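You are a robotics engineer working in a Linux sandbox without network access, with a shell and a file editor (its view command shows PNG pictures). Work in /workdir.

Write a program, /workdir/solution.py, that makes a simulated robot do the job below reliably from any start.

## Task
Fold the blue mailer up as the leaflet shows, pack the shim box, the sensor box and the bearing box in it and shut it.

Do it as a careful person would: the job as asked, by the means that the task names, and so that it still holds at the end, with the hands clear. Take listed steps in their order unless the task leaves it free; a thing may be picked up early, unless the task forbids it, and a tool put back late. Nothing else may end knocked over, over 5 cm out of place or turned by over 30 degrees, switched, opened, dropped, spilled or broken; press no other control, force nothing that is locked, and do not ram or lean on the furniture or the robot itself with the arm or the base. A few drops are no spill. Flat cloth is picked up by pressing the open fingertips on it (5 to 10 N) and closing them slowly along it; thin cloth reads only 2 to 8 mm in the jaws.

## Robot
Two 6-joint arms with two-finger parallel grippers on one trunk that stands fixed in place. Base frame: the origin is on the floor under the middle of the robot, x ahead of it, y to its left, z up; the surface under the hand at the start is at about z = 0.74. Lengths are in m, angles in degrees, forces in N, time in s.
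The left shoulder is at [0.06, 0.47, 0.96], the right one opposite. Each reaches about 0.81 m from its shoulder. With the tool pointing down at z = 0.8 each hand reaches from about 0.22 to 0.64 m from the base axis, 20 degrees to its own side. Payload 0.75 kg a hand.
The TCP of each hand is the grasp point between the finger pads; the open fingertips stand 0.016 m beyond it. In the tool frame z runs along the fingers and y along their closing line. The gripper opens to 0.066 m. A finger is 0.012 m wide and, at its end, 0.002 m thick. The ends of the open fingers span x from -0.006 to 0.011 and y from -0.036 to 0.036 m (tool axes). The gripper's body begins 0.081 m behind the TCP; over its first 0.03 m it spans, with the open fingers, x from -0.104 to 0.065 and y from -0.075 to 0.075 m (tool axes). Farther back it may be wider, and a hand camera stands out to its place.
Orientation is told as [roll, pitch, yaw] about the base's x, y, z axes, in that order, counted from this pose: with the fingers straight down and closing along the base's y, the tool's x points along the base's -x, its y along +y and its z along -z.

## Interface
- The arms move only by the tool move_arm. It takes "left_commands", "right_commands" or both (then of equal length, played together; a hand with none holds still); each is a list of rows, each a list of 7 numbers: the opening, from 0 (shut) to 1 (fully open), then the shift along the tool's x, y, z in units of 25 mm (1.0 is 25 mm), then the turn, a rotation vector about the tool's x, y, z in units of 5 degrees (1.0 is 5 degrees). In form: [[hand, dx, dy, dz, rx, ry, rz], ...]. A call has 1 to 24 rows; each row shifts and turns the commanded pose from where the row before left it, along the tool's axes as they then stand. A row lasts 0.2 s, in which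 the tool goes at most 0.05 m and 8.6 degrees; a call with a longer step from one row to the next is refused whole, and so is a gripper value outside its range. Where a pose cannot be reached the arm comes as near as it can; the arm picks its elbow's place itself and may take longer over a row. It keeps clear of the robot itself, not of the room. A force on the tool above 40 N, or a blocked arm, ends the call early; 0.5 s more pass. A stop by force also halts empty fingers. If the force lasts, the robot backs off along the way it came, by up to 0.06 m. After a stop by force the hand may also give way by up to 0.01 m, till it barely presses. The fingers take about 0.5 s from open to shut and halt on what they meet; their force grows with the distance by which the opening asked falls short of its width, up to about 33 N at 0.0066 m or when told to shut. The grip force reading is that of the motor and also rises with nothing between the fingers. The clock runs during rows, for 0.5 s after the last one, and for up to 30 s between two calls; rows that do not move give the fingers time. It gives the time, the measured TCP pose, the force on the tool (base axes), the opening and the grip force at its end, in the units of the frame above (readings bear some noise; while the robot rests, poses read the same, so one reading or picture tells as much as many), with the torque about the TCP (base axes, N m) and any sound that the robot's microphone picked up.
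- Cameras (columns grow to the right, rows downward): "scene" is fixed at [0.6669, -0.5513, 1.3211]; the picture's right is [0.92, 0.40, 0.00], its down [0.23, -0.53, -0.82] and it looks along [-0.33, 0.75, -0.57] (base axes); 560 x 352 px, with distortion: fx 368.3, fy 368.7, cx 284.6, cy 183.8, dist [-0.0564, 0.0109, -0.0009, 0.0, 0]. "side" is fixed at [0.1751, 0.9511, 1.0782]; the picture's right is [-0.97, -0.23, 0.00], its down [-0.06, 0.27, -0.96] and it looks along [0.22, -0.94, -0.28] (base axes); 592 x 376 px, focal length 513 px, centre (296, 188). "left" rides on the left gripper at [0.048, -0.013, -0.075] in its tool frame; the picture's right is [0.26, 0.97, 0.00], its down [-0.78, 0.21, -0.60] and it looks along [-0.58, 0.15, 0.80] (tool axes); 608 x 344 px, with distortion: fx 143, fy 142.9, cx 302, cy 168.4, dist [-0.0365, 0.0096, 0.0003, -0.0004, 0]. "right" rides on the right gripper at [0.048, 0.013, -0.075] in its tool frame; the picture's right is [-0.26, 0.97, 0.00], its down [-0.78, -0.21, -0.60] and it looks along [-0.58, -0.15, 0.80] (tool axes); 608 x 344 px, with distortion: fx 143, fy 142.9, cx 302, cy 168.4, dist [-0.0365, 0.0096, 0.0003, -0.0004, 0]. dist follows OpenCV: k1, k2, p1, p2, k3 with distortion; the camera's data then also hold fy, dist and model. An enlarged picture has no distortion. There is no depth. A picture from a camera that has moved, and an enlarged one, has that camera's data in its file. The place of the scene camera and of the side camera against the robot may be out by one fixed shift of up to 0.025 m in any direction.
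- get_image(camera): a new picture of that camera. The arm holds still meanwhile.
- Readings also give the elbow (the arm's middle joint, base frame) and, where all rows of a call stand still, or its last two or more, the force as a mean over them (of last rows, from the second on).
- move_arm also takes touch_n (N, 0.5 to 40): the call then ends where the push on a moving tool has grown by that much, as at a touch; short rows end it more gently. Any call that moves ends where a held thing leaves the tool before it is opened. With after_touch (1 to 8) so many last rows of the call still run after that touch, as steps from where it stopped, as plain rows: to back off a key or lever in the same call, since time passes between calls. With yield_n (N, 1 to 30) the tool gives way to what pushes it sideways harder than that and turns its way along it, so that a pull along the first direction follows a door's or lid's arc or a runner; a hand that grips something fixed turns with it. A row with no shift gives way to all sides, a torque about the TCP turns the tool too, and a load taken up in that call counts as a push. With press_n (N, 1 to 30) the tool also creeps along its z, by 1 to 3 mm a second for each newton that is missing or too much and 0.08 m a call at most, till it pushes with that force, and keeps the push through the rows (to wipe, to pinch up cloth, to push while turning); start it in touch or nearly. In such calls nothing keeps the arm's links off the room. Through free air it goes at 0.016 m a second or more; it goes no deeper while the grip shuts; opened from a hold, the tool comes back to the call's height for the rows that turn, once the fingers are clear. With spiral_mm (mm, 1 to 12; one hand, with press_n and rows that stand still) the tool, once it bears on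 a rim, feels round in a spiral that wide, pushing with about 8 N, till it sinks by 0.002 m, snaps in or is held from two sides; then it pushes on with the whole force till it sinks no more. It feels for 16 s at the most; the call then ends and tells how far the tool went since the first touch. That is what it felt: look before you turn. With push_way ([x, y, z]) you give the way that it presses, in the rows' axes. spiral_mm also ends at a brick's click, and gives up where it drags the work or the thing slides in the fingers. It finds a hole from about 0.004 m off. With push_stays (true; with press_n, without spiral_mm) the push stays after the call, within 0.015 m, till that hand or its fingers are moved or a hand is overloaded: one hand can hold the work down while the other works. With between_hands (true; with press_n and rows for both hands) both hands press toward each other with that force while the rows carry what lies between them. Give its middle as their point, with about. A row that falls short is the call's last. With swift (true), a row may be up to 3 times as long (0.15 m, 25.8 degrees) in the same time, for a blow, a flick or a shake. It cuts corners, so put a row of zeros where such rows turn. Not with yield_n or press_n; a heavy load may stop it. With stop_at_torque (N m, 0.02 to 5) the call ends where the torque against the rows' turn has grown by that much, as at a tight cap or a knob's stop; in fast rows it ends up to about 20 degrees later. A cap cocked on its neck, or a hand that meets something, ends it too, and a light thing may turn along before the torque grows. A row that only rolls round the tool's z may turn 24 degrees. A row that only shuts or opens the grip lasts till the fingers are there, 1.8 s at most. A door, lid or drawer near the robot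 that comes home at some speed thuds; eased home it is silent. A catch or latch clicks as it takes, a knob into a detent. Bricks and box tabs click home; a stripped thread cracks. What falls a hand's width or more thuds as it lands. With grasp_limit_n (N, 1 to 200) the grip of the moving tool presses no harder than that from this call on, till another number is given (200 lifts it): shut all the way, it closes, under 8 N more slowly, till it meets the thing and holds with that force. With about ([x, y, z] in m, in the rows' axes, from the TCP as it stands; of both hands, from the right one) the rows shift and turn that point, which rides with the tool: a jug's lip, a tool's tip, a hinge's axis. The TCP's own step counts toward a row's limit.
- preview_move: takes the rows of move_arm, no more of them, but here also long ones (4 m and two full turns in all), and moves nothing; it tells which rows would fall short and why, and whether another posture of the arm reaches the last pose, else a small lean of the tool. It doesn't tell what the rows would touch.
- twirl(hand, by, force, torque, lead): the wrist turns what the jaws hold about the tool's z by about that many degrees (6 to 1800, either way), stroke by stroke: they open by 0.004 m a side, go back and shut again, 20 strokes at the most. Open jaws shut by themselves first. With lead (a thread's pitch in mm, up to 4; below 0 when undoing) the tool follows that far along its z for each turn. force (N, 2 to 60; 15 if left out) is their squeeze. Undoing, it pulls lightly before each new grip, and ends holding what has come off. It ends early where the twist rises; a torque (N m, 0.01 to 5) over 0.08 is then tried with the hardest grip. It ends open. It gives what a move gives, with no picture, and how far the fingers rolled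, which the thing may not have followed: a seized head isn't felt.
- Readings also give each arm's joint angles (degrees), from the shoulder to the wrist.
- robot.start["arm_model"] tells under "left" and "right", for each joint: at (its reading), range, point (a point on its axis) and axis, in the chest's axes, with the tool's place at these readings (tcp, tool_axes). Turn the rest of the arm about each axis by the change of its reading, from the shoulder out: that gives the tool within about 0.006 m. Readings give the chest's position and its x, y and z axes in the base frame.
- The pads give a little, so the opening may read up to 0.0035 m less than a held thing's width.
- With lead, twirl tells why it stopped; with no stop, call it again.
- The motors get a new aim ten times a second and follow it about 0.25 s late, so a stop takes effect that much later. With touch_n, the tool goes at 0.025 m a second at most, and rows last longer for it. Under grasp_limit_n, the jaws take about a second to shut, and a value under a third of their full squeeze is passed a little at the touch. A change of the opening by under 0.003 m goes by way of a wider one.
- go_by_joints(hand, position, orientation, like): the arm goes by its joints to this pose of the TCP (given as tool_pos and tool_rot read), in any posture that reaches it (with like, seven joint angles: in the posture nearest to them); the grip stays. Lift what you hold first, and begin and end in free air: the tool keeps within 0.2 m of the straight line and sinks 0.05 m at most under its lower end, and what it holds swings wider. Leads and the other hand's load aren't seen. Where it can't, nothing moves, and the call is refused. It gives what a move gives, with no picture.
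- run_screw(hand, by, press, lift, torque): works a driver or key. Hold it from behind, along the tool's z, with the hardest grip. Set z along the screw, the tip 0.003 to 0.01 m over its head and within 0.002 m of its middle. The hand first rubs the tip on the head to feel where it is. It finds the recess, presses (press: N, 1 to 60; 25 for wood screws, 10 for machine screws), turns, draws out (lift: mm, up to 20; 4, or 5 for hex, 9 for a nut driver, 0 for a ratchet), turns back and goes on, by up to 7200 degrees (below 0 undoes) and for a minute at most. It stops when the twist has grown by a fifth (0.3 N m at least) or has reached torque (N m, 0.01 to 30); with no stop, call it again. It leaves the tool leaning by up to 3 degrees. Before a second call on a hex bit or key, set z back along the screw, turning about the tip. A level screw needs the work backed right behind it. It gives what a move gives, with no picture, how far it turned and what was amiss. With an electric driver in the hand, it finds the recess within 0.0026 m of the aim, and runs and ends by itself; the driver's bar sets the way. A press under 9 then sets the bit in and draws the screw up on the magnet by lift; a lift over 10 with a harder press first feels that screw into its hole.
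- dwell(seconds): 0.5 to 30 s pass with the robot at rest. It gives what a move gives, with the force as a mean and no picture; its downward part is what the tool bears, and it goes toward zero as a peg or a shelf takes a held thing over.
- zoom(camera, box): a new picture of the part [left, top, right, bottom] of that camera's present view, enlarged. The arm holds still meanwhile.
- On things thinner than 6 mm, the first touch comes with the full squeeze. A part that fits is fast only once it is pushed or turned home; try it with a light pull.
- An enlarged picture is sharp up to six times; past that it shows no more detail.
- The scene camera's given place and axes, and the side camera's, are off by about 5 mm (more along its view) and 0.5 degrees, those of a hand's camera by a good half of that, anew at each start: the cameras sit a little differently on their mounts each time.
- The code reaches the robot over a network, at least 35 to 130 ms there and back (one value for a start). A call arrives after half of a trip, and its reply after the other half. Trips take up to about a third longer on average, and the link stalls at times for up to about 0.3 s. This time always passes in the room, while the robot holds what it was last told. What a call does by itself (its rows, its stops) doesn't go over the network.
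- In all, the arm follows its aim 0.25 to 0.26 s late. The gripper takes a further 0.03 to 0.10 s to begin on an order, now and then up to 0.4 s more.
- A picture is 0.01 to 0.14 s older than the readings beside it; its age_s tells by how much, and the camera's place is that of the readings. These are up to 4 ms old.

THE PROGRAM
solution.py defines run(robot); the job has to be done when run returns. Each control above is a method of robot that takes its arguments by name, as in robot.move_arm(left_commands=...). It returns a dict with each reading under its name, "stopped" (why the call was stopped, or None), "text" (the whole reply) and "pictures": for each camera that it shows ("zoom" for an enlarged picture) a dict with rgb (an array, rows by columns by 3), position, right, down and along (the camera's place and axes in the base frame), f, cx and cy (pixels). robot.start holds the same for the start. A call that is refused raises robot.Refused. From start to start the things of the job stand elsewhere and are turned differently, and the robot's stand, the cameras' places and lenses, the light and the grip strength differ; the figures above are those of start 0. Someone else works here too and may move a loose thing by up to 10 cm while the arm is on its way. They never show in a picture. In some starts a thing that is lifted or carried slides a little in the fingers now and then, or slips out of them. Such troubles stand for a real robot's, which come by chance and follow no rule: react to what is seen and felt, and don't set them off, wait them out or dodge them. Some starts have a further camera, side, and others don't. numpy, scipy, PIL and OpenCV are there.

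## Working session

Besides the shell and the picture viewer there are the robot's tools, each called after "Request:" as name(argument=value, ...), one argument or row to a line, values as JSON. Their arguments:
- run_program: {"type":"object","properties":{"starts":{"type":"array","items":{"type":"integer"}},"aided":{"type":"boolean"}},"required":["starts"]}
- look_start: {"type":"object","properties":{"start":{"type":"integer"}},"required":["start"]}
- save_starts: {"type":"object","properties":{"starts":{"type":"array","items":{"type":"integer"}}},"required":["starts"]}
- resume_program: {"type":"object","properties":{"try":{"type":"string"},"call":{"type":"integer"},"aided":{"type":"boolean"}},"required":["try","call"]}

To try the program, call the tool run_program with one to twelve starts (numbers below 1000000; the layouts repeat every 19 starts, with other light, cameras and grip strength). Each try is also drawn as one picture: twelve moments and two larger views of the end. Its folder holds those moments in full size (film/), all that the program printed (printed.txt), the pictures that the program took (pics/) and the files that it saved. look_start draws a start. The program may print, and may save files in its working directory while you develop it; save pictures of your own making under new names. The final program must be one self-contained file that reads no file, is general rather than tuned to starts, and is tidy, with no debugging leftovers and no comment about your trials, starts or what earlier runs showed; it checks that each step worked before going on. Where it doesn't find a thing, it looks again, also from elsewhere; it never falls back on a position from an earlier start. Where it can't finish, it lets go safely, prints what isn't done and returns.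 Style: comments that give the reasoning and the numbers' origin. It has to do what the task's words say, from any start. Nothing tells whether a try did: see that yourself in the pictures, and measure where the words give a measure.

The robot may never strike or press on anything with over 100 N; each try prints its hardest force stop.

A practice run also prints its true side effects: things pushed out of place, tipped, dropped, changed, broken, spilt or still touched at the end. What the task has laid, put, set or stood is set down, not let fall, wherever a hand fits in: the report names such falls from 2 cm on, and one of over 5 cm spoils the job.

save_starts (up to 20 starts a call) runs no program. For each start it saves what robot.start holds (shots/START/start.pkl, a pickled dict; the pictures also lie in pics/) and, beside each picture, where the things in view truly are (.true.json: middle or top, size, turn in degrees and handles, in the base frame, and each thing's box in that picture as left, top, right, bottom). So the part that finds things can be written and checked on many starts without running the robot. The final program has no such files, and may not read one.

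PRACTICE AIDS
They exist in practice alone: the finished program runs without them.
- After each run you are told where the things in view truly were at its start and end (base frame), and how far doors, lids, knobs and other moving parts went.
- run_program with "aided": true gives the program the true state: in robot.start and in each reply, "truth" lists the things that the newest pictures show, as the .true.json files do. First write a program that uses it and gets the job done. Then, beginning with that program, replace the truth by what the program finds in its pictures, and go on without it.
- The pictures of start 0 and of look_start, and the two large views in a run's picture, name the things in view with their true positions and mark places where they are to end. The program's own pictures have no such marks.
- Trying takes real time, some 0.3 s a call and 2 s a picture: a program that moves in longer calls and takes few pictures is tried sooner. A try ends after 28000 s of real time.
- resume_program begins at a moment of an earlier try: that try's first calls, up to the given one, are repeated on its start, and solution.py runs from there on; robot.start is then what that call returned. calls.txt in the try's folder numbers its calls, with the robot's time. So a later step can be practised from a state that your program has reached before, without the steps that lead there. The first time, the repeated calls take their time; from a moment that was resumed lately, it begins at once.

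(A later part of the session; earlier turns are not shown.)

```bash
cd /workdir; cat src/d_rig.py src/d_see.py
```

```text
# ---------------------------------------------------------------- the arms

# Fitted to where the joints come to rest: each stops short of its command by FRICTION, against
# its last movement, and hangs off it by SAG per metre of the lever that the hand's weight has on it;
# the friction too grows with that lever. STIFFNESS (N m per radian) is the slope of the force
# reading against each joint's lag.
FRICTION = vec(0.14, 0.1, 0.3, 0.21, 0.23, 0.23)
FRICTION_GROWTH = vec(0, 1.5, 0.63, 0, 0, 0)
SAG = vec(0, 2.04, 1.1, 6.1, 1.0, 0)
WEIGHT_AT = vec(0, 0, -142)
STIFFNESS = vec(65, 280, 280, 20, 100, 10)
FULL_GAP = 66.0
ROW = 0.2
NO_PUSH = np.zeros(3)


class Arm:
    """One arm: what it was told, what it reads and where it truly is."""

    def __init__(self, h, reading):
        self.h = h
        self.error = np.zeros(12)       # joint offsets, shift of the arm's foot, shift of the tool
        self.mount = mount(h)
        self.bias = np.zeros(6)
        self.part = tip()               # the point of the tool that pushes
        self.update(reading)
        self.restart()
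        # At the start the arm hangs about 6 mm under a command that points straight down.
        self.command = pose(DOWN, self.read[:3, 3] + (1, 0, 6))

    def update(self, reading):
        roll, pitch, yaw = reading[self.h + "_tool_rot"]
        self.read = pose(rot(yaw * Z) @ rot(pitch * Y) @ rot(roll * X) @ DOWN,
                         1000 * np.array(reading[self.h + "_tool_pos"]))
        self.q = inverse(self.h, self.read)
        self.gap = 1000 * reading[self.h + "_finger_gap"]
        self.force = np.array(reading[self.h + "_wrist_force"])

    def restart(self):
        """After a stop, the robot's command is the one that keeps the arm where it is."""
        self.aim, self.aim_gap = self.T, min(self.gap, FULL_GAP)
        self.q_aim, self.drag, self.push = self.q, np.zeros(6), NO_PUSH
        self.command = forward(self.h, self.q + self.lead(self.q))

    def true(self, q, error=None):
        e = self.error if error is None else error
        return pose(p=e[6:9]) @ forward(self.h, q + e[:6]) @ pose(p=e[9:])

    def joints(self, T):
        """The readings at which the tool truly has the pose T."""
        e = self.error
        return inverse(self.h, pose(p=-e[6:9]) @ T @ pose(p=-e[9:])) - e[:6]

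    @property
    def T(self):
        return self.true(self.q)

    def levers(self, q, point):
        """How far this point of the tool goes for each joint, in metres per radian."""
        here = at(forward(self.h, q), point)
        return np.array([at(forward(self.h, q + 0.01 * e), point) - here for e in np.eye(6)]) / np.radians(10)

    def give(self, way):
        """How far the pushing part gives way to a force along this direction, in mm per newton."""
        return 1000 * ((self.levers(self.q, self.part) @ way) ** 2 / STIFFNESS).sum()

    def lead(self, q):
        """How far the joints' commands must lie from q to hold the arm there with its push."""
        lever = self.levers(q, WEIGHT_AT)[:, 2]
        return self.bias + SAG * lever + (FRICTION + FRICTION_GROWTH * np.abs(lever)) * self.drag \
            + np.degrees(self.levers(q, self.part) @ self.push / STIFFNESS)

    def learn(self, joints=True, share=0.45):
        """In free air, what is left between aim and reading is partly an error of the lead."""
        self.bias = np.clip(self.bias + joints * share * np.clip(self.q_aim - self.q, -0.8, 0.8), -1.5, 1.5)

    def from_here(self):
        """Plan on from where the tool is, not from where it was meant to be."""
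        self.aim, self.q_aim = self.T, self.q

    def row(self, T, gap, push):
        """The row of move_arm that aims the tool at T, leading each joint by its friction."""
        q = self.joints(T)
        if (q < LIMITS[:, 0]).any() or (q > LIMITS[:, 1]).any() or q[2] < 12:
            raise GiveUp("the %s hand cannot reach %s" % (self.h, np.round(T[:3, 3])))
        self.drag, self.push = np.clip(self.drag + (q - self.q_aim) / 0.1, -1, 1), push
        step = apart(self.command, forward(self.h, q + self.lead(q)))
        step /= max(1, np.linalg.norm(step[:3]) / 49, np.linalg.norm(step[3:]) / 8.5)
        self.command = self.command @ nudge(step)
        self.aim, self.q_aim, self.aim_gap = T, q, gap
        return [float(np.clip(gap / FULL_GAP, 0, 1))] + (step / vec(25, 25, 25, 5, 5, 5)).tolist()


class Rig:
    """Both arms and the cameras, in the true base frame."""

    def __init__(self, robot):
        self.robot = robot
        self.arms = {h: Arm(h, robot.start) for h in SIDE}
        self.scene_fix = np.eye(4)
        self.heard = ""

    def __getitem__(self, h):
        return self.arms[h]

    def take(self, reading):
        for arm in self.arms.values():
            arm.update(reading)
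        self.heard += reading["text"]
        return reading

    def plan(self, ways, speed, spin, least):
        """Each hand's pose, gap and push, row by row."""
        rows, starts = [], [(self[h].aim, self[h].aim_gap, self[h].push) for h in ways]
        for legs in zip(*ways.values()):
            ends = [(leg if isinstance(leg, tuple) else (leg,)) for leg in legs]
            ends = [end + start[len(end):] for start, end in zip(starts, ends)]
            steps = [apart(start[0], end[0]) for start, end in zip(starts, ends)]
            seconds = max(max(np.linalg.norm(s[:3]) / speed, np.linalg.norm(s[3:]) / spin, least) for s in steps)
            count = int(np.ceil(seconds / ROW - 1e-6))
            rows += [{h: (blend(A, B, t), gap_a + t * (gap_b - gap_a), push_a + t * (push_b - push_a))
                      for h, (A, gap_a, push_a), (B, gap_b, push_b) in zip(ways, starts, ends)}
                     for t in np.arange(1, count + 1) / count]
            starts = ends
        return rows

    def move(self, ways, speed=120.0, spin=35.0, free=True, least=0.2, squeeze=None):
        """Lead the hands through their waypoints together. ways maps a hand to a list of poses,
        (pose, gap) or (pose, gap, push); lists are of equal length. Speeds are per second, and a leg
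        lasts least seconds or more. free tells that the hands touch nothing firmer than a flap."""
        plan, before, spare = self.plan(ways, speed, spin, least), {h: self[h].q for h in ways}, int(not free)
        while plan:
            order = {h + "_commands": [self[h].row(*aims[h]) for aims in plan[:24]] for h in plan[0]}
            if squeeze:
                order["grasp_limit_n"] = squeeze
            reading = self.take(self.robot.move_arm(**order))
            why = reading["stopped"] or ("out of reach" if "out of reach" in reading["text"] else "")
            if not why:
                plan = plan[24:]
                continue
            stay = {h: (arm.aim, arm.aim_gap, arm.push) for h, arm in self.arms.items()}
            for arm in self.arms.values():
                arm.restart()
            # Card that gives way between the jaws reads as a lost grip, and the joints' friction can lift a
            # firm push to the force limit for a moment. A stop ends every push, so both hands ease back
            # in and go on; the caller checks its own grip. A second stop by force is an obstacle.
            spare -= "left the tool" not in why
            row = re.search(r"row (\d+)", why)
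            if spare < 0 or not row:
                raise GiveUp("a move was stopped: " + why.split(";")[0])
            rest = [{**stay, **aims} for aims in plan[int(row[1]) - 1:]]
            plan = self.plan({h: [aim] for h, aim in rest[0].items()}, 40, 20, 0.4) + rest[1:]
        for h in ways:
            if free and not self[h].push.any():
                self[h].learn((self[h].q - before[h]) * self[h].drag > 0.3)
                self[h].q_aim = self[h].q

    def travel(self, goals, speed=220.0):
        """Through free air to these (pose, gap), joint by joint: a straight path may pass a straight wrist."""
        ways = {}
        for h, (T, gap) in goals.items():
            arm = self[h]
            ways[h] = [(arm.true(q), gap) for q in np.linspace(arm.joints(arm.aim), arm.joints(T), 7)[1:-1]] + [(T, gap)]
        self.move(ways, speed, 40)

    def wait(self, seconds):
        self.take(self.robot.dwell(seconds=float(seconds)))

    def settle(self, *hands, within=0.8):
        """In free air: correct what friction has left between the tools and their aims."""
        biases = {h: self[h].bias for h in hands}
        for _ in range(3):
            off = [h for h in hands if np.linalg.norm(apart(self[h].T, self[h].aim)[:3]) > within]
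            if off:
                self.move({h: [self[h].aim] for h in off}, free=False)
            for h in off:
                self[h].learn()
                self[h].q_aim = self[h].q
        for h in hands:
            self[h].bias = biases[h]

    def hold(self, poses, newtons=8.0):
        """Come down from just above these poses until the fingertips rest on the card, and keep it down.
        The push is given to the joints as torques: a command straight down would drag the card along."""
        self.move({h: [pose(p=7 * Z) @ T] for h, T in poses.items()}, 60)
        self.move({h: [pose(p=-2.5 * Z) @ T] for h, T in poses.items()}, 20, free=False)
        for h in poses:
            self[h].from_here()
            self[h].drag = np.zeros(6)
        self.move({h: [(self[h].aim, self[h].aim_gap, -newtons * Z)] for h in poses}, free=False, least=0.6)

    def let_up(self, *hands, by=25.0):
        """End a hold and rise straight up."""
        for h in hands:
            self[h].from_here()
            self[h].push = np.zeros(3)
        self.move({h: [self[h].aim, pose(p=by * Z) @ self[h].aim] for h in hands}, 80, free=False)

    def look(self, camera, box=None):
        """A picture, with the camera's pose as well as it is known."""
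        if box is None:
            view = View(self.robot.get_image(camera=camera)["pictures"][camera])
        else:
            view = View(self.robot.zoom(camera=camera, box=[int(b) for b in box])["pictures"]["zoom"])
        if camera in SIDE:
            view.T = self[camera].T @ self[camera].mount
        elif camera == "scene":
            view.T = self.scene_fix @ view.T
        return view


def parked(h):
    """Beside the work, high enough to pass over anything on the table."""
    return placed(tilted(0, 0, -40 * SIDE[h]), (310, 340 * SIDE[h], 960))


def calibrate(rig, blank):
    """Each hand looks at the flat blank from several poses. One fit then gives the blank's pose and
    the errors of both arms, so that the fingertips are known against the card to about 1 mm."""
    sights = []
    for h, s in SIDE.items():
        arm, views, qs = rig[h], [], []
        # x and y of the fingertips from the blank's middle, their height, and the tool's lean and yaw
        for x, y, z, toward, tilt, yaw in (
                (40, 150, 110, -60, 5, -30), (50, 60, 120, -10, 30, 20), (130, 60, 110, -60, 25, -30),
                (60, -20, 90, -90, 40, -80), (30, 60, 100, -150, 25, -130), (50, 170, 90, -120, 10, -170)):
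            point = blank[:3, 3] + (x, s * y, z)
            point[0], point[1] = max(point[0], 320), s * max(s * point[1], y - 40)
            rig.move({h: [placed(tilted(s * toward, tilt, s * yaw), point)]}, 200, 40)
            views.append(rig.look(h))
            qs.append(arm.q)
        rig.move({h: [parked(h)]}, 200, 40)
        arm.mount = find_mount(h, views, arm.gap)
        for view, q in zip(views, qs):
            view.T = arm.true(q) @ arm.mount
            fit = fit_blank(view, inv(spot_blank(view, blank)[0]) @ view.T)
            if fit:
                # 0.5 mm and 0.1 degrees of play in the joints come on top of the picture's own error
                spread = np.linalg.inv(fit[1]) + np.diag(np.repeat([0.5, 0.1], 3) ** 2)
                sights.append((h, q, fit[0], np.linalg.cholesky(np.linalg.inv(spread)).T))
        if sum(sight[0] == h for sight in sights) < 4:
            raise GiveUp("the %s hand's camera cannot make out the blank" % h)
    spread = np.r_[np.tile([1, 1, 1, 2, 2, 5, 2, 2, 2, 0.7, 0.7, 0.7], 2), 30, 30, 5]

    def errors(x):
        place = blank @ pose(rot(x[26] * Z), (x[24], x[25], 0))
        return np.concatenate([x / spread] + [
            weight @ apart(seen, inv(place) @ rig[h].true(q, x[:12] if h == "left" else x[12:24]) @ rig[h].mount)
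            for h, q, seen, weight in sights])
    x = least_squares(errors, least_squares(errors, np.zeros(27)).x, loss="soft_l1", f_scale=1.5).x
    rig["left"].error, rig["right"].error = x[:12], x[12:24]
    for arm in rig.arms.values():
        arm.aim = arm.true(arm.q_aim)
    return blank @ pose(rot(x[26] * Z), (x[24], x[25], 0))



# ---------------------------------------------------------------- keeping track of the mailer

def beside(mailer, h):
    """Above the side flap and ahead of the lid's wing: from here a hand sees the whole mailer, and gets
    anywhere without brushing the card."""
    return placed(mailer.tool(h, -70, 25, -130), at(mailer.T, (-35, 200 * SIDE[h], 150)))


def side_creases(h):
    return [h + " outer wall", h + " wall top", h + " inner wall"]


def lies_flat(mailer, name):
    return name == "floor" or abs(mailer.angles[name]) < 2 and lies_flat(mailer, PANELS[name][0])


def glance(rig, mailer, hands, off=2.0, loose=(), unsure=()):
    """Correct the mailer from what these hands see where they are; it may be off by that many mm. The loose
    creases may be off by 15 degrees and the unsure ones by any angle. Tells whether the pictures agree."""
    def spread(name):
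        if name in loose or name in unsure:
            return 15
        fixed = lies_flat(mailer, name) or name.split()[0] in mailer.latched and "wing" not in name
        return 0.5 if fixed else 5
    new, stray, met = fit_mailer([rig.look(h) for h in hands], mailer,
                                 vec(off, off, off / 2.5, *map(spread, mailer.angles)), unsure)
    note(rig, mailer, new, stray, met)
    # A true fit has up to 0.14 of its silhouette off the blue, which is the white print.
    if stray > 0.2 or met < 50 * len(hands):
        return False
    mailer.T = new.T
    for name, angle in new.angles.items():
        if spread(name) > 0.5:
            mailer.angles[name] = max(angle, 0) if lies_flat(mailer, PANELS[name][0]) else angle
    return True


def survey(rig, mailer, loose=(), unsure=()):
    """Both hands, free of the card, look at the mailer: from beside it, and if they cannot make it out
    there, from higher up."""
    for rise, off in ((0, 10), (70, 30), (130, 30)):
        rig.travel({h: (pose(p=rise * vec(-0.3, 0.4 * s, 1)) @ beside(mailer, h), FULL_GAP) for h, s in SIDE.items()})
        before = mailer.T
        if glance(rig, mailer, SIDE, off, loose, unsure):
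            if not rise and np.linalg.norm(apart(before, mailer.T)) < 30:
                return
            rig.travel({h: (beside(mailer, h), FULL_GAP) for h in SIDE})
            if glance(rig, mailer, SIDE, 5, loose):
                return
        unsure = [name for name in mailer.angles if name.split()[0] not in mailer.latched or "wing" in name]
    raise GiveUp("the mailer cannot be made out")
```

```bash
cd /workdir; cat src/e_fold.py src/f_walls.py src/g_ears.py
```

```text
# ---------------------------------------------------------------- ways of working the card

def shift_blank(rig, mailer, goal):
    """Slide the mailer to goal under a fingertip of each hand: the pads grip the card far better
    than the table does, so the hands' readings also tell where it has got to. Of four spots on
    its half, each hand takes the one nearest to x = 340, well within reach and off the trunk."""
    spots = (0, 150), (45, 150), (90, 115), (185, 110)
    poses = {h: placed(tilted(-80 * s, 18, -20 * s),
                       min((at(mailer.T, (x, s * y, CARD + 0.7)) for x, y in spots), key=lambda p: abs(p[0] - 340)))
             for h, s in SIDE.items()}
    rig.travel({h: (pose(p=50 * Z) @ poses[h], 0) for h in SIDE})
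    rig.hold(poses, 5)
    before = np.array([at(inv(mailer.T) @ rig[h].T, tip()) for h in SIDE])
    # The table's drag (friction about 0.5) is given to the joints too, or the fingers would dig in.
    way = np.array([at(blend(mailer.T, goal, t), before) for t in np.linspace(0, 1, 6)])
    rig.move({h: [(placed(poses[h][:3, :3], b), 0, 3 * (b - a) / (np.linalg.norm(b - a) + 1) - 5 * Z)
                  for a, b in zip(way[:-1, k], way[1:, k])] for k, h in enumerate(SIDE)}, 40)
    after = np.array([at(rig[h].T, tip()) for h in SIDE])
    yaw = np.degrees(np.diff([np.arctan2(*(p[0] - p[1])[1::-1]) for p in (before, after)]))[0]
    mailer.T = on_table(*(after.mean(0) - rot(yaw * Z) @ before.mean(0))[:2], yaw)
    rig.let_up(*SIDE, by=50)


def lift_edge(rig, h, edge, length, tilt, angle, seconds, newtons):
    """Raise a flat flap by its cut edge and keep it up till its crease has taken a set; tells whether
    it stayed up. edge is a frame at the foot of the edge, with x outward. One fingertip lands on the
    table just outside, closes on the edge with a limited force, and rises with it by friction. The
    other finger either stands on the card behind the crease (tilt None) or hovers over the flap."""
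    arm, clear, axis = rig[h], 3.0, edge[:3, 1]
    lean = np.degrees(2.8 / FULL_GAP) if tilt is None else tilt
    R = max((edge[:3, :3] @ rot(lean * Y) @ rot(yaw * Z) @ DOWN for yaw in (90, -90)),
            key=lambda R: -abs(inverse(h, placed(R, edge[:3, 3]))[5]))
    finger = np.sign(R[:, 1] @ edge[:3, 0])

    def to(z):
        return placed(R, at(edge, (clear, 0, z)), tip(finger, FULL_GAP))
    rig.move({h: [(to(35), FULL_GAP)]}, 200, 50)
    rig.move({h: [to(8)]}, 60)
    rig.settle(h, within=1.5)
    rig.move({h: [to(-2)]}, 15, free=False)
    arm.from_here()
    T, shut = arm.T, FULL_GAP - 14
    if tilt is None:
        arm.part, arm.drag, arm.push = tip(-finger, FULL_GAP), np.zeros(6), -10 * Z
        pivot = at(T, arm.part)
        T = pose(p=-clear / 2 * edge[:3, 0]) @ T
        rig.move({h: [(turn_about(pivot, 0.5 * axis) @ T, shut)] + [turn_about(pivot, 0.5 * axis) @ T] * 4},
                 free=False, squeeze=newtons)
        way = [turn_about(pivot, -a * length / (FULL_GAP - clear) * axis) @ T for a in np.linspace(0, angle, 9)[1:]]
    else:
        shut = FULL_GAP - 22
        rig.move({h: [(T, shut)] + [T] * 6}, free=False, squeeze=newtons)
        way = [turn_about(at(edge, (-length, 0, CARD / 2)), -a * axis) @ T for a in np.linspace(0, angle, 9)[1:]]
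    try:
        rig.move({h: way}, 20, 10, free=False)
        if arm.gap > shut + 2:
            rig.wait(seconds)
    except GiveUp:
        pass
    held = arm.gap > shut + 2
    arm.from_here()
    arm.part, arm.push = tip(), NO_PUSH
    rig.move({h: [(arm.aim, FULL_GAP), pose(p=15 * Z + 6 * edge[:3, 0]) @ arm.aim]}, 60, free=False, least=0.4)
    return held


# ---------------------------------------------------------------- front and back wall

SET = 0.58      # a crease that is held bent for 12 s keeps this share of the angle
FIRST, WORK = on_table(345, 0, 0), on_table(408, 3, 0)


def lean_on(rig, h, steps, newtons=0.0, speed=30):
    """Lead a fingertip through steps of (pose, gap, normal) against a springy flap. The arm is softer
    than the crease, so the push along the normal is raised by what the last step fell short."""
    arm = rig[h]
    for T, gap, normal in steps:
        arm.part = arm.part * (1, 0, 1) + np.sign(arm.part) * Y * gap / 2
        rig.move({h: [(T, gap, newtons * normal)]}, speed, 20, free=False)
        short = normal @ (at(arm.aim, arm.part) - at(arm.T, arm.part))
        newtons = float(np.clip(newtons + 0.7 * short / arm.give(normal), 0, 12))
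    return newtons


def along(table, x):
    """The table's other columns, interpolated at x in its first."""
    table = np.array(table, float)
    return [np.interp(x, table[:, 0], column) for column in table.T[1:]]


# The left hand as a fork, one finger behind the wall's left end and the ear between the fingers:
# wall angle, then the tool's direction, tilt, roll and opening that keep it off the table and the lid.
FORK = {"back wall": [(0, -90, 60, 0, 66), (12, -90, 65, 5, 66), (25, -95, 72, 20, 66), (40, -100, 75, 35, 66),
                      (60, -100, 76, 55, 66), (80, -96, 74, 75, 66), (98, -95, 71, 92, 66), (112, -95, 67, 92, 66),
                      (134, -95, 65, 93, 66), (144, -99, 59, 100, 66), (160, -95, 52, 102, 66)],
        "front wall": [(0, -90, 60, 0, 66), (12, -90, 64, -5, 66), (25, -85, 68, -20, 66), (40, -80, 70, -35, 66),
                       (60, -80, 67, -55, 66), (80, -84, 63, -75, 66), (98, -85, 61, -90, 66), (112, -85, 59, -90, 56),
                       (126, -82, 56, -90, 46), (140, -80, 52, -90, 36), (160, -80, 46, -90, 30)]}


def fork(mailer, wall, angle, y=82, z=0, r=57):
    """Pose, opening and push direction of the fork with its fingertip r up the wall's outer face."""
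    toward, tilt, roll, gap = along(FORK[wall], angle)
    frame = mailer.frame(wall, {wall: angle})
    point = at(frame, (np.sign(PANELS[wall][1][0]) * (56.5 + r), y, z))
    # Past upright the push turns downward, so that the table's friction alone can hold the mailer.
    way = mailer.frame(wall, {wall: np.interp(angle, (0, 80, 104, 130, 160), (0, 80, 136, 168, 173))})[:3, 2]
    return placed(mailer.tool("left", toward, tilt, toward + 90, roll), point, tip(1, gap)), gap, way


def hold_floor(rig, mailer, h, spot, lean, newtons=16):
    T = placed(mailer.tool(h, *lean), at(mailer.T, (*spot, CARD + 1.5)))
    rig.travel({h: (pose(p=40 * Z) @ T, 0)})
    rig.hold({h: T}, newtons)


def fork_under(rig, mailer, wall, spot, lean):
    """Slide a finger under the raised left ear and on under the flat wall."""
    arm, end = rig["left"], np.sign(PANELS[wall][1][0])
    arm.part = tip(1, FULL_GAP)

    def to(y, tilt, z):
        return placed(mailer.tool("left", -90, tilt, 0), at(mailer.T, (104 * end, y, z)), arm.part)
    rig.move({"left": [to(155, 30, 25), to(152, 58, 10), to(150, 58, 4.2)]}, 80)
    rig.settle("left")
    hold_floor(rig, mailer, "right", spot, lean, 14)
    # The fingertip rises as soon as it is under the ear: pushed along the table, it would dig in.
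    rig.move({"left": [to(139, 58, 4.5), fork(mailer, wall, 0, 125, 6.5, 52)[0],
                       (fork(mailer, wall, 0, 88, 7, 52)[0], FULL_GAP, -1.5 * mailer.T[:3, 1])]}, 30, free=False)


def fork_in(rig, mailer, wall):
    angle = mailer.angles[wall] - 7
    rig["left"].part = tip(1, FULL_GAP)
    out, gap, _ = fork(mailer, wall, angle, y=175)
    rig.travel({"left": (pose(p=50 * Z) @ out, gap)})
    rig.move({"left": [out, fork(mailer, wall, angle)[0]]}, 80)


def fork_out(rig, mailer, wall, held):
    """Let the wall spring back from where it was held, and draw the fork out sideways."""
    mailer.angles[wall] = SET * held
    T, gap, way = fork(mailer, wall, (held + 2 * SET * held) / 3)
    rig.move({"left": [(T, gap, way), (*fork(mailer, wall, SET * held)[:2], NO_PUSH)]}, 40, 20, free=False)
    out = fork(mailer, wall, SET * held - 7, y=175)[0]
    rig.move({"left": [fork(mailer, wall, SET * held - 7)[0], out, pose(p=70 * Z) @ out]}, 100)
    rig["left"].part = tip()


def drag(rig, mailer, h, shift):
    """The hand that holds the floor down slides the mailer along."""
    arm = rig[h]
    arm.from_here()
    start = arm.aim
    rig.move({h: [(pose(p=0.1 * shift) @ start, 0, 6 * unit(shift) - 12 * Z), pose(p=shift) @ start]}, 35, free=False)
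    mailer.T = pose(p=(at(arm.T, tip()) - at(start, tip())) * (1, 1, 0)) @ mailer.T


def raise_wall(rig, mailer, wall):
    """Lift the wall's left ear, get a finger under it and keep the wall upright till it has taken a set."""
    end = np.sign(PANELS[wall][1][0])
    spot, lean = {1: ((5, -10), (5, 30, -85)), -1: ((15, -40), (-45, 24, -178))}[end]
    rig.travel({"left": (placed(mailer.tool("left", -90, 10, 0), at(mailer.T, (92 * end, 170, 130))), FULL_GAP),
                "right": (placed(mailer.tool("right", *lean), at(mailer.T, (-20, -150, 140))), 0)})
    for _ in range(4):
        glance(rig, mailer, ["left"], 3)
        if lift_edge(rig, "left", mailer.T @ pose(rot(90 * Z), (92 * end, 142.5, 0)), 52.5, None, 24, 5, 5.5):
            break
        rig.move({"left": [pose(p=70 * Z) @ rig["left"].aim]})
    else:
        raise GiveUp("the ear of the %s would not lift" % wall)
    trace(rig, "lifted")
    fork_under(rig, mailer, wall, spot, lean)
    lean_on(rig, "left", [fork(mailer, wall, a) for a in (12, 25, 40, 52, 64, 76, 82)])
    rig.wait(8)
    trace(rig, "up")
    fork_out(rig, mailer, wall, 84)
    drag(rig, mailer, "right", WORK[:3, 3] - mailer.T[:3, 3])
    rig.let_up("right", by=10)
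    rig.move({"right": [pose(p=mailer.T[:3, :3] @ way) @ rig["right"].aim for way in ((-5, -10, 40), (-15, -110, 100))]})


def overbend(rig, mailer, wall, angle):
    """Bend a raised wall far over the floor, so that it springs back to upright."""
    arm, helper, end = rig["left"], rig["right"], np.sign(PANELS[wall][1][0])
    spot, lean = {1: ((-38, -15), (0, 47, -90)), -1: ((26, -81), (-90, 50, -88))}[end]
    if end < 0:
        # The helper's rail has to pass under the lid's wing.
        R = mailer.tool("right", *lean)
        rig.travel({"right": (placed(R, at(mailer.T, (-10, -150, 70))), 0)})
        rig.move({"right": [placed(R, at(mailer.T, (15, -125, 16)))]})
        rig.hold({"right": placed(R, at(mailer.T, (*spot, CARD + 1.5)))}, 22)
    else:
        hold_floor(rig, mailer, "right", spot, lean, 19)
    grip, y, r = helper.T, 82, 62
    fork_in(rig, mailer, wall)
    lean_on(rig, "left", [fork(mailer, wall, a, r=r) for a in
                          np.r_[np.arange(mailer.angles[wall] + 8, 94, 12), 100]])

    def press(a, newtons):
        T, gap, way = fork(mailer, wall, a, y, r=r)
        arm.part = tip(1, gap)
        return T, gap, newtons * way

    def felt():
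        """The wall's angle from the fingertip's place; the finger meets the front wall 5 mm ahead of its tip."""
        x, _, z = at(inv(mailer.T @ pose(p=(56.5 * end, 0, CARD / 2))) @ arm.T, arm.part)
        return np.degrees(np.arctan2(z, x * end) + (2 if end > 0 else -6) / np.hypot(x, z))
    newtons = 6.0
    for a in (110, 122, 134, 143) + (angle,) * 8:
        rig.move({"left": [press(a - 2, newtons)]}, 15, 10, free=False)
        rig.wait(1.5 if a < angle else 2.5)
        mailer.T, grip = pose(p=(at(helper.T, tip()) - at(grip, tip())) * (1, 1, 0)) @ mailer.T, helper.T
        trace(rig, "F%.1f felt %.0f" % (newtons, felt()))
        newtons = float(np.clip(newtons + 0.6 * (a - felt()) + 2.5 * (a < angle), 5, 28))
    held = felt()
    rig.move({"left": [press(135, 6), press(122, 3)]}, 45, 30, free=False)
    fork_out(rig, mailer, wall, held)
    if end > 0:
        mailer.angles["lid"] = -12      # it has been bent back over the helper
    rig.let_up("right", by=10)
    rig.move({"right": [pose(p=mailer.T[:3, :3] @ way) @ helper.aim
                        for way in {1: [(-10, -30, 40), (-25, -120, 90)], -1: [(-10, -50, 5), (-40, -80, 70)]}[end]]})


# ---------------------------------------------------------------- the ears

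def enter_floor(rig, mailer, h, x, y, tilt, newtons=22):
    """Come in between the raised walls and hold the floor down, y toward the hand's own side."""
    R = mailer.tool(h, 0, tilt, -180)
    T = placed(R, at(mailer.T, (x, y * SIDE[h], CARD + 1.5)))
    rig.travel({h: (placed(R, at(mailer.T, (-15, y * SIDE[h], 120))), 0)})
    rig.move({h: [pose(p=mailer.T[:3, :3] @ (-4, 0, 40)) @ T]})
    rig.hold({h: T}, newtons)


def leave_floor(rig, mailer, h):
    rig.let_up(h, by=10)
    y = at(inv(mailer.T) @ rig[h].aim, tip())[1]
    rig.move({h: [placed(mailer.tool(h, 0, 14, -180), at(mailer.T, (-22, y, 120)))]})


def overfold(rig, mailer, h, flap, R, station, reach, swept={}, pinched={}):
    """Fold an ear or a wing, at station along its crease and reach out from it. The open hand comes from
    the side, and its inner finger sweeps the flap round; then the jaws pinch the flap against its
    parent panel, so that it springs back to a little past square. swept and pinched tell how the
    other creases stand meanwhile."""
    arm, s, out = rig[h], SIDE[h], SIDE[h] * mailer.T[:3, 1]
    parent, (_, crease), _, _ = PANELS[flap]
    inward = mailer.frame(parent)[:3, 2]
    inner = np.sign(R[:, 1] @ inward)

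    def step(angle, pinch, radius=reach - 7):
        frame = mailer.frame(flap, {flap: angle, **(pinched if pinch else swept)})
        gap = radius * sind(angle) + 5 if pinch else FULL_GAP
        push = angle / 40 * (-sind(angle) * out if pinch else frame[:3, 2])
        return placed(R, at(frame, (station, crease + s * radius, -1)), tip(inner, gap)), gap, push
    start = placed(R, at(mailer.frame(flap), (station, crease + s * reach, -17)), tip(inner, FULL_GAP))
    rig.travel({h: (pose(p=60 * out + 60 * Z) @ start, FULL_GAP)})
    rig.move({h: [pose(p=30 * out) @ start, start]}, 100)
    arm.part = tip(inner, FULL_GAP)
    rig.move({h: [step(a, False, reach - min(a / 10, 7)) for a in (0, 25, 50, 75, 100)
                  if a > mailer.angles[flap] - 13]}, 35, free=False)
    trace(rig, "swept")
    arm.part = tip()
    rig.move({h: [step(a, True) for a in (118, 140, 160, 175)]}, 25, free=False, least=0.6, squeeze=200)
    rig.wait(7)
    trace(rig, "held gap %.0f" % arm.gap)
    rig.move({h: [step(a, True)[:2] + (NO_PUSH,) for a in (150, 125, 105, 90)]}, 40, free=False, least=0.4)
    mailer.angles[flap] = 100
    away = pose(p=75 * out) @ arm.aim
    rig.move({h: [away, pose(p=40 * out + 40 * Z) @ away]}, 120)


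def fold_ear(rig, mailer, h, wall):
    """The pinch also puts the wall upright."""
    end = np.sign(PANELS[wall][1][0])
    R = mailer.tool(h, -88, 66, 2, 88) if end > 0 else mailer.tool(h, -88, 52, 2, -88)
    overfold(rig, mailer, h, "%s %s ear" % (h, wall.split()[0]), R, 96.5 * end, 43, {wall: 86}, {wall: 91})


def fold_ears(rig, mailer, h):
    """The other hand holds the floor; for the front ear its finger leans back as a stop for the wall."""
    other = OTHER[h]
    enter_floor(rig, mailer, other, -4, 28, 19)
    for end in ("front", "back"):
        if mailer.angles["%s %s ear" % (h, end)] <= 75:
            fold_ear(rig, mailer, h, end + " wall")
            rig.travel({h: (beside(mailer, h), FULL_GAP)})
    leave_floor(rig, mailer, other)
```

```bash
cd /workdir; cat src/h_sides.py src/i_pack.py
```

```text
# ---------------------------------------------------------------- the double side walls

def on_flap(mailer, h, wall, curl, r):
    """A point on the inner wall's outer face, r from its crease, and that face's inward normal, with
    the outer wall at the angle wall and the two creases at the wall's top bent by curl in all."""
    top = np.interp(curl, (0, 40, 90, 110, 150, 163, 172, 180), (0, 14, 58, 72, 88, 88, 74, 72))
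    frame = mailer.frame(h + " inner wall", {h + " outer wall": wall, h + " wall top": top, h + " inner wall": curl - top})
    return at(frame, (0, SIDE[h] * (173.1 + r), 0)), frame[:3, 2]


def straddle(rig, mailer, h):
    """Hold the floor down with the inner finger, the outer one beyond the side wall: so the gripper's
    rail is out of the way of the inner wall that the other hand rolls over."""
    arm, s = rig[h], SIDE[h]
    R, arm.part = mailer.T[:3, :3] @ rot(4 * s * X) @ tilted(0, 12, 180), tip(s, FULL_GAP)
    rig.travel({h: (placed(R, at(mailer.T, (-12, 62 * s, 120)), arm.part), FULL_GAP)})
    T = placed(R, at(mailer.T, (0, 65 * s, CARD + 1.5)), arm.part)
    rig.move({h: [pose(p=40 * Z) @ T]})
    rig.hold({h: T}, 22)


def unstraddle(rig, mailer, h):
    rig.let_up(h, by=10)
    rig.move({h: [pose(p=mailer.T[:3, :3] @ (-15, 5 * SIDE[h], 100)) @ rig[h].aim]})
    rig[h].part = tip()


def catch_flap(rig, mailer, h):
    """Raise the flat side flap by its end. The outer fingertip lands on the table just beyond the cut
    edge, closes on it and rises with it by friction, in slow steps: a quick start strips it off.
    The flap is kept up till it has taken a set. Tells whether it stayed on the finger."""
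    arm, s, gap = rig[h], SIDE[h], FULL_GAP - 18
    out = s * mailer.T[:3, 1]

    def to(z):
        return placed(mailer.tool(h, -90, 10, 0), at(mailer.T, (0, s * 248.5, z)), tip(s, FULL_GAP))
    rig.travel({h: (to(20), FULL_GAP)})
    rig.move({h: [to(8)]}, 60)
    rig.settle(h, within=1.5)
    rig.move({h: [to(-1.5)]}, 15, free=False)
    arm.from_here()
    T, arm.part, arm.drag = arm.T, tip(s, gap), np.zeros(6)
    low = pose(p=-9 * sind(10) * Z) @ T
    rig.move({h: [(T, FULL_GAP, -6 * Z), (low, gap, -6 * Z - 4 * out), low, low, low]}, free=False, squeeze=200)
    for a in (0, 2, 4, 7, 10, 14, 19, 25, 32):
        rig.move({h: [(pose(p=79 * (sind(a) * Z - (1 - cosd(a)) * out)) @ low, gap, -4 * out)]}, 20, free=False, least=0.6)
        # With no edge to push on, the 4 N carry the finger some 10 mm past its aim.
        caught = out @ (at(arm.T, arm.part) - at(arm.aim, arm.part)) > -5
        if not caught:
            break
    else:
        rig.wait(3.5)
    trace(rig, "held %d %s" % (a, caught))
    arm.from_here()
    arm.part, arm.push = tip(), NO_PUSH
    rig.move({h: [(pose(p=15 * out + 3 * Z) @ arm.aim, FULL_GAP), pose(p=35 * out + 15 * Z) @ arm.aim]}, 60, free=False, least=0.4)
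    return caught or a > 19


def curl_flap(rig, mailer, h):
    """One finger scoops under the flap's raised end and keeps the flap curled up till its three
    creases have taken a set."""
    arm, s = rig[h], SIDE[h]
    out, arm.part = s * mailer.T[:3, 1], tip(s, FULL_GAP)

    def to(y, tilt, z):
        return placed(mailer.tool(h, -90, tilt, 0), at(mailer.T, (0, s * y, z)), arm.part)

    def scoop(wall, curl, r, tilt=60, gap=FULL_GAP, newtons=0):
        point, normal = on_flap(mailer, h, wall, curl, r)
        swing, arm.part = max(0, wall - 20) / 4, tip(s, gap)
        return placed(mailer.tool(h, swing - 90, tilt, swing), point, arm.part), gap, newtons * normal
    rig.move({h: [(to(262, 35, 35), FULL_GAP), to(258, 60, 12), to(255, 60, 4)]}, 80)
    rig.settle(h)
    rig.move({h: [to(224, 60, 4)]}, 30, free=False)
    rig.move({h: [scoop(*step) for step in (
        (8, 18, 54), (18, 24, 54, 60, 66, 0.5), (34, 30, 52, 60, 66, 1), (52, 32, 50, 60, 60, 1.5),
        (70, 34, 48, 60, 45, 2), (86, 40, 46, 58, 25, 2.5), (90, 46, 46, 55, 5, 3))]}, 45, 25, free=False)
    rig.wait(5)
    trace(rig, "held")
    rig.move({h: [scoop(76, 38, 46, 55, 0, 1.5), scoop(56, 32, 48, 55, 0), scoop(36, 24, 52, 55, 0)]}, 60, free=False)
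    rig.move({h: [pose(p=50 * out) @ arm.aim, pose(p=70 * out + 60 * Z) @ arm.aim]}, 100)
    arm.part = tip()


def roll_flap(rig, mailer, h):
    """The inner finger rolls the curled flap over and down into the box, while the outer one backs
    the outer wall; then the jaws close on the double wall, and the tabs click into the floor."""
    arm, s = rig[h], SIDE[h]
    curled = min(mailer.angles[h + " wall top"] + mailer.angles[h + " inner wall"], 90)

    def step(wall, curl, r, tilt, newtons):
        point, normal = on_flap(mailer, h, wall, max(curl, curled), r)
        _, y, z = at(inv(mailer.T), point)
        # The hand leans away from the lid, to keep its camera off the wing.
        R = mailer.T[:3, :3] @ rot(-s * tilt * X) @ tilted(0, 10, -170 * s)
        gap = min((94.7 + z * cosd(wall) - s * y) / cosd(tilt) / cosd(10), FULL_GAP) if curl > 100 else 40
        arm.part = tip(s, gap)
        return placed(R, point, arm.part), gap, newtons * normal
    start = step(30, 22, 10 if curled > 60 else 34, 18, 0)[0]
    rig.travel({h: (pose(p=70 * Z + 15 * s * mailer.T[:3, 1]) @ start, 40)})
    rig.move({h: [start]}, 80)
    # Pushed close to the top and stroked toward its end, the flap bends at the outer of the two top creases.
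    # The outer wall is left 2 to 4 degrees short of upright: leaning in, it would wedge the ears under the flap.
    for rows in (((56, 28, 24, 20, 0.5), (76, 34, 17, 22, 1.5), (88, 44, 14, 22, 2.5), (88, 66, 15, 22, 3.5),
                  (88, 90, 18, 22, 4), (87, 110, 24, 20, 3)),
                 ((86, 130, 40, 14, 1.5), (86, 150, 56, 5, 1), (87, 164, 60, 1, 0)),
                 ((89, 173, 61, 0, 0), (90, 180, 61, 0, 0))):
        rig.move({h: [step(*row) for row in rows]}, 30, free=False, least=0.6, squeeze=200)
        trace(rig, "roll gap %.0f" % arm.gap)
    arm.from_here()
    T, rig.heard = arm.aim, ""
    # Sliding down, the pinch draws the tabs into their slots; a push on the top then sets them home.
    rig.move({h: [(T, 0)] * 3}, free=False, squeeze=18)
    rig.move({h: [(pose(p=-drop * Z) @ T, 0, -14 * Z) for drop in (2, 4, 6, 6)]}, 20, free=False, least=0.4)
    trace(rig, "down gap %.0f" % arm.gap)
    arm.from_here()
    arm.part = tip()
    rig.move({h: [(arm.aim, 0, -5 * Z), (arm.aim, 24), (arm.aim, 24, NO_PUSH)]}, free=False, least=0.6)
    mailer.angles.update({h + " outer wall": 90, h + " wall top": 82, h + " inner wall": 98})
    top = placed(arm.aim[:3, :3], at(mailer.T, (0, 89.5 * s, 77)))
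    rig.move({h: [pose(p=15 * Z) @ top]}, 60, squeeze=200)
    if "click" not in rig.heard:
        rig.move({h: [(arm.aim, 0)]}, least=0.6)
        rig.settle(h)
        rig.hold({h: top}, 16)
        trace(rig, "pressed")
        rig.let_up(h, by=15)
    rig.move({h: [pose(p=25 * Z) @ arm.aim]})
    rig.travel({h: (beside(mailer, h), FULL_GAP)})
    return "click" in rig.heard


def fold_side(rig, mailer, h):
    creases = side_creases(h)
    straddle(rig, mailer, OTHER[h])
    if mailer.angles[h + " outer wall"] < 20:
        for _ in range(8):
            glance(rig, mailer, [h], loose=creases[2:])
            if at(inv(mailer.T) @ mailer.frame(creases[2]), (0, 245 * SIDE[h], 0))[2] > 9 or catch_flap(rig, mailer, h):
                break
            rig.move({h: [pose(p=60 * Z - 25 * SIDE[h] * mailer.T[:3, 1]) @ rig[h].aim]})
        else:
            raise GiveUp("the %s flap would not lift" % h)
        curl_flap(rig, mailer, h)
        mailer.angles.update(zip(creases, (50, 6, 20)))
        glance(rig, mailer, [h], unsure=creases)
    if mailer.angles[h + " outer wall"] > 20 and roll_flap(rig, mailer, h):
        mailer.latched.add(h)
        mailer.angles.update(zip(creases + [h + " front ear", h + " back ear"], (90, 79, 101, 90, 90)))
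    elif mailer.angles[h + " outer wall"] > 20:
        mailer.angles.update(zip(creases, (52, 40, 63)))        # where it springs back to
    unstraddle(rig, mailer, OTHER[h])


# ---------------------------------------------------------------- the three boxes

# Each box's place in the stack (x in the mailer's frame, turn, height of its underside) and the tool's
# tilt. In the middle, the stack is clear of the wings and the tuck flap.
STACK = {"shim box": (4, 0, CARD, 14), "sensor box": (-9, -90, CARD + 16, 18), "bearing box": (-9, 0, CARD + 33, 14)}
GRIP = 22.0

# The gripper's rail, camera and bracket, and the thick part of the +y finger when shut, as points in the
# tool frame, from the hand's description and pictures.
BODY, KNUCKLE = (
    np.vstack([np.stack(np.meshgrid(*(np.linspace(a, b, 2 + (b - a) // 12) for a, b in part)), -1).reshape(-1, 3)
               for part in parts])
    for parts in ((((-33, 22), (-80, 80), (-110, -78)), ((22, 66), (-24, 24), (-98, -68)), ((-104, -30), (-23, 23), (-112, -81))),
                  (((-33, 25), (25, 25), (-46, -46)), ((-25, 17), (32, 32), (-78, -78)), ((-17, 16), (14, 14), (-15, -15)))))
TRUNK = np.array([(-200, -620, 783), (172, 620, 835)])      # the plate that the arms stand on


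def clearance(mailer, T, gap):
    """Distance from the gripper to the trunk and to the rectangles round the mailer's raised panels."""
    hand = np.vstack([BODY, KNUCKLE + gap / 2 * Y, (KNUCKLE + gap / 2 * Y) * (1, -1, 1)])
    blocks = [(np.eye(4), *TRUNK)] + [(frame, slab.hull.min(0), slab.hull.max(0))
                                      for frame, slab in zip(mailer.frames(), SLABS.values())]
    return min(np.linalg.norm(points - np.clip(points, low, high), axis=1).min()
               for frame, low, high in blocks for points in [at(inv(frame) @ T, hand)])


def ease(mailer, h, T, gap=FULL_GAP):
    """How much room a hand has at T and above it, in its joints and round its body; under 6 it is not to be tried."""
    return min(min(slack(h, U), clearance(mailer, U, gap), 20) for U in (pose(p=z * Z) @ T for z in (0, 30, 60, 100)))


def grip_on(tilt):
    """The tool's pose in the frame under a box's middle: jaws across its width, tips 4 mm above its underside."""
    return placed(tilted(0, tilt, 180), (0, 0, 4 + 5 * sind(tilt)))


def hand_for(mailer, box):
    return "left" if box[1, 3] > mailer.T[1, 3] else "right"


def best_grip(mailer, h, box, tilts, q6):
    """The box's frame, either way round, and the grip on it that has most room; of equal ones, that with
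    the wrist's roll nearest to q6."""
    return max(((frame, grip_on(tilt)) for frame in (box, box @ pose(rot(180 * Z))) for tilt in tilts),
               key=lambda way: ease(mailer, h, way[0] @ way[1]) - abs(inverse(h, way[0] @ way[1])[5] - q6) / 40)


def spot_boxes(rig, boxes, cameras=("scene", "left", "right")):
    """Note roughly where the boxes that are in view lie. Seen from afar, the leaflet's foot can pass for the
    white box with a match of up to 0.4, so a box is looked for near its last place first."""
    views = [rig.look(camera) for camera in cameras]
    for name, last in boxes.items():
        found = [spot_box([view], name, near=last) for view in views]
        box, match = max(found, key=lambda f: f[1])
        if match > (0.45 if name == "sensor box" else 0.3):
            boxes[name] = box


def touch_on(mailer, h, name, box):
    """The pose with most room in which shut fingertips rest on the middle of a box."""
    return max((placed(tilted(toward * SIDE[h], 12, yaw), at(box, (0, 0, BOXES[name][0][2] + 1)))
                for toward in (-90, -150, 0) for yaw in range(-135, 181, 45)), key=lambda T: ease(mailer, h, T, 0))


def coax(rig, mailer, h, name, box):
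    """A box that has no room for the jaws is slid 70 mm toward the open table under a fingertip."""
    T, way = touch_on(mailer, h, name, box), unit(vec(390, 470 * SIDE[h], TABLE) - box[:3, 3])
    rig.travel({h: (pose(p=70 * Z) @ T, 0)})
    rig.hold({h: T}, 5)
    T = rig[h].aim
    rig.move({h: [(pose(p=far * way) @ T, 0, 3 * way - 5 * Z) for far in (5, 70)]}, 40, free=False)
    rig.let_up(h, by=70)
    return pose(p=70 * way) @ box


def find_box(rig, mailer, boxes, name, tilts=(0, 14, 28), q6=lambda h: 0):
    """Bring a hand over the box, 100 mm above its grip, and measure the box from there. If it is not at its
    last place, the hands look over the table on both sides. Returns the hand, the box's frame and the grip."""
    lookouts = [on_table(x, y, 0) for y in (380, -360)[::-1 if name == "bearing box" else 1] for x in (330, 470)]
    for _ in range(10):
        if boxes[name] is None:
            if not lookouts:
                break
            h = hand_for(mailer, lookouts[0])
            rig.travel({h: (placed(tilted(0, 8, -90 * SIDE[h]), at(lookouts.pop(0), (0, 0, 260))), FULL_GAP)})
            spot_boxes(rig, boxes, ("scene", h))
            continue
        h = hand_for(mailer, boxes[name])
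        frame, grip = best_grip(mailer, h, boxes[name], tilts, q6(h))
        T = frame @ grip if ease(mailer, h, frame @ grip) > 6 else touch_on(mailer, h, name, frame)
        rig.travel({h: (pose(p=100 * Z) @ T, FULL_GAP)})
        view = rig.look(h)
        box, match = spot_box([view], name, near=frame)
        note_box(rig, name, box, match)
        if match < 0.35:
            box, match = spot_box([view], name)
        boxes[name] = box if match > 0.3 else None
        if match > 0.35 and np.linalg.norm(apart(frame, box)[:2]) < 45:
            frame, grip = best_grip(mailer, h, box, tilts, q6(h))
            if ease(mailer, h, frame @ grip) > 6:
                return h, frame, grip
            boxes[name] = coax(rig, mailer, h, name, box)
    raise GiveUp("the %s is not to be found" % name)


def holds(rig, h, name):
    return abs(rig[h].gap - BOXES[name][0][1] + 1) < 4


def pick(rig, h, name, T):
    """Take the box with the tool at T and lift it just clear of the table."""
    rig.travel({h: (pose(p=45 * Z) @ T, FULL_GAP)})
    rig.move({h: [pose(p=22 * Z) @ T]}, 80)
    rig.settle(h, within=1.5)
    rig.move({h: [T]}, 40)
    rig.move({h: [(T, 0)]}, squeeze=GRIP)
    if holds(rig, h, name):
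        rig.move({h: [pose(p=24 * Z) @ T]}, 60)
    trace(rig, "picked gap %.1f" % rig[h].gap)
    if not holds(rig, h, name):
        raise GiveUp("the %s is not in the jaws" % name)


def set_down(rig, h, name, T):
    arm = rig[h]
    rig.move({h: [pose(p=10 * Z) @ T]}, 70)
    rig.settle(h, within=1.5)
    rig.move({h: [pose(p=-1.5 * Z) @ T]}, 20, free=False)
    trace(rig, "set gap %.1f" % arm.gap)
    if not holds(rig, h, name):
        raise GiveUp("the %s has slipped out of the jaws" % name)
    arm.from_here()
    rig.move({h: [(arm.aim, BOXES[name][0][1] + 12)] * 3}, free=False, squeeze=200)


def in_the_way(mailer, name, box):
    """Whether a box at this place could meet the blank as it slides to the work place, or a hand that works
    low over the table there (the two rectangles hold all that the hands sweep up to 24 mm high)."""
    points = at(box, box_slab(name, 8).hull)
    x, y = points[:, 0], np.abs(points[:, 1])
    if ((x > 250) & (x < 555) & (y < 305) | (x > 380) & (x < 480) & (y < 380)).any():
        return True
    return lies_flat(mailer, "lid") and any(
        cv2.pointPolygonTest(np.float32(OUTLINE), tuple(p[:2]), False) > 0
        for t in np.linspace(0, 1, 6) for p in at(inv(blend(mailer.T, FIRST, t)), points))


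def park(rig, mailer, boxes, name):
    """Set a box aside, to the nearest place that is out of the way and has room for the jaws."""
    h, frame, grip = find_box(rig, mailer, boxes, name)
    others = [box[:3, 3] for other, box in boxes.items() if other != name and box is not None]

    def free(place):
        return all(np.linalg.norm(place[:3, 3] - p) > 120 for p in others) and ease(mailer, h, place @ grip) > 8 \
            and not any(in_the_way(mailer, name, pose(p=-inward * SIDE[h] * Y) @ place) for inward in (0, 25))
    places = (on_table(x, y * SIDE[h], yaw) for x in range(260, 561, 30) for y in range(380, 521, 20) for yaw in (0, 180))
    goal = next(filter(free, sorted(places, key=lambda place: np.linalg.norm(apart(frame, place)))), None)
    if goal is None:
        raise GiveUp("there is no room to set the %s aside" % name)
    pick(rig, h, name, frame @ grip)
    rig.travel({h: (pose(p=24 * Z) @ goal @ grip, 0)}, 150)
    set_down(rig, h, name, goal @ grip)
    boxes[name] = goal
    rig.move({h: [pose(p=100 * Z) @ goal @ grip]})


def pack(rig, mailer, boxes, name):
    x, turn, z, tilt = STACK[name]

    def goal(h):
        return mailer.T @ pose(rot(SIDE[h] * turn * Z), (x, 0, z)) @ grip_on(tilt)
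    h, frame, grip = find_box(rig, mailer, boxes, name, [tilt], lambda h: inverse(h, goal(h))[5])
    pick(rig, h, name, frame @ grip)
    over = pose(p=(92 - z) * Z - 8 * mailer.T[:3, 0]) @ goal(h)
    if turn:
        over = turn_about(over[:3, 3], -6 * mailer.T[:3, 1]) @ over
    side = pose(p=mailer.T[:3, :3] @ (-40, 170 * SIDE[h], 0)) @ over
    # The box is carried low for as long as it can be, so that it has not far to fall if it slips.
    rig.travel({h: (pose(p=mailer.T[:3, :3] @ (0, 50 * SIDE[h], -66)) @ side, 0)}, 180)
    rig.move({h: [side, over]})
    set_down(rig, h, name, goal(h))
    del boxes[name]
    rig.move({h: [over, side]}, 120)
```

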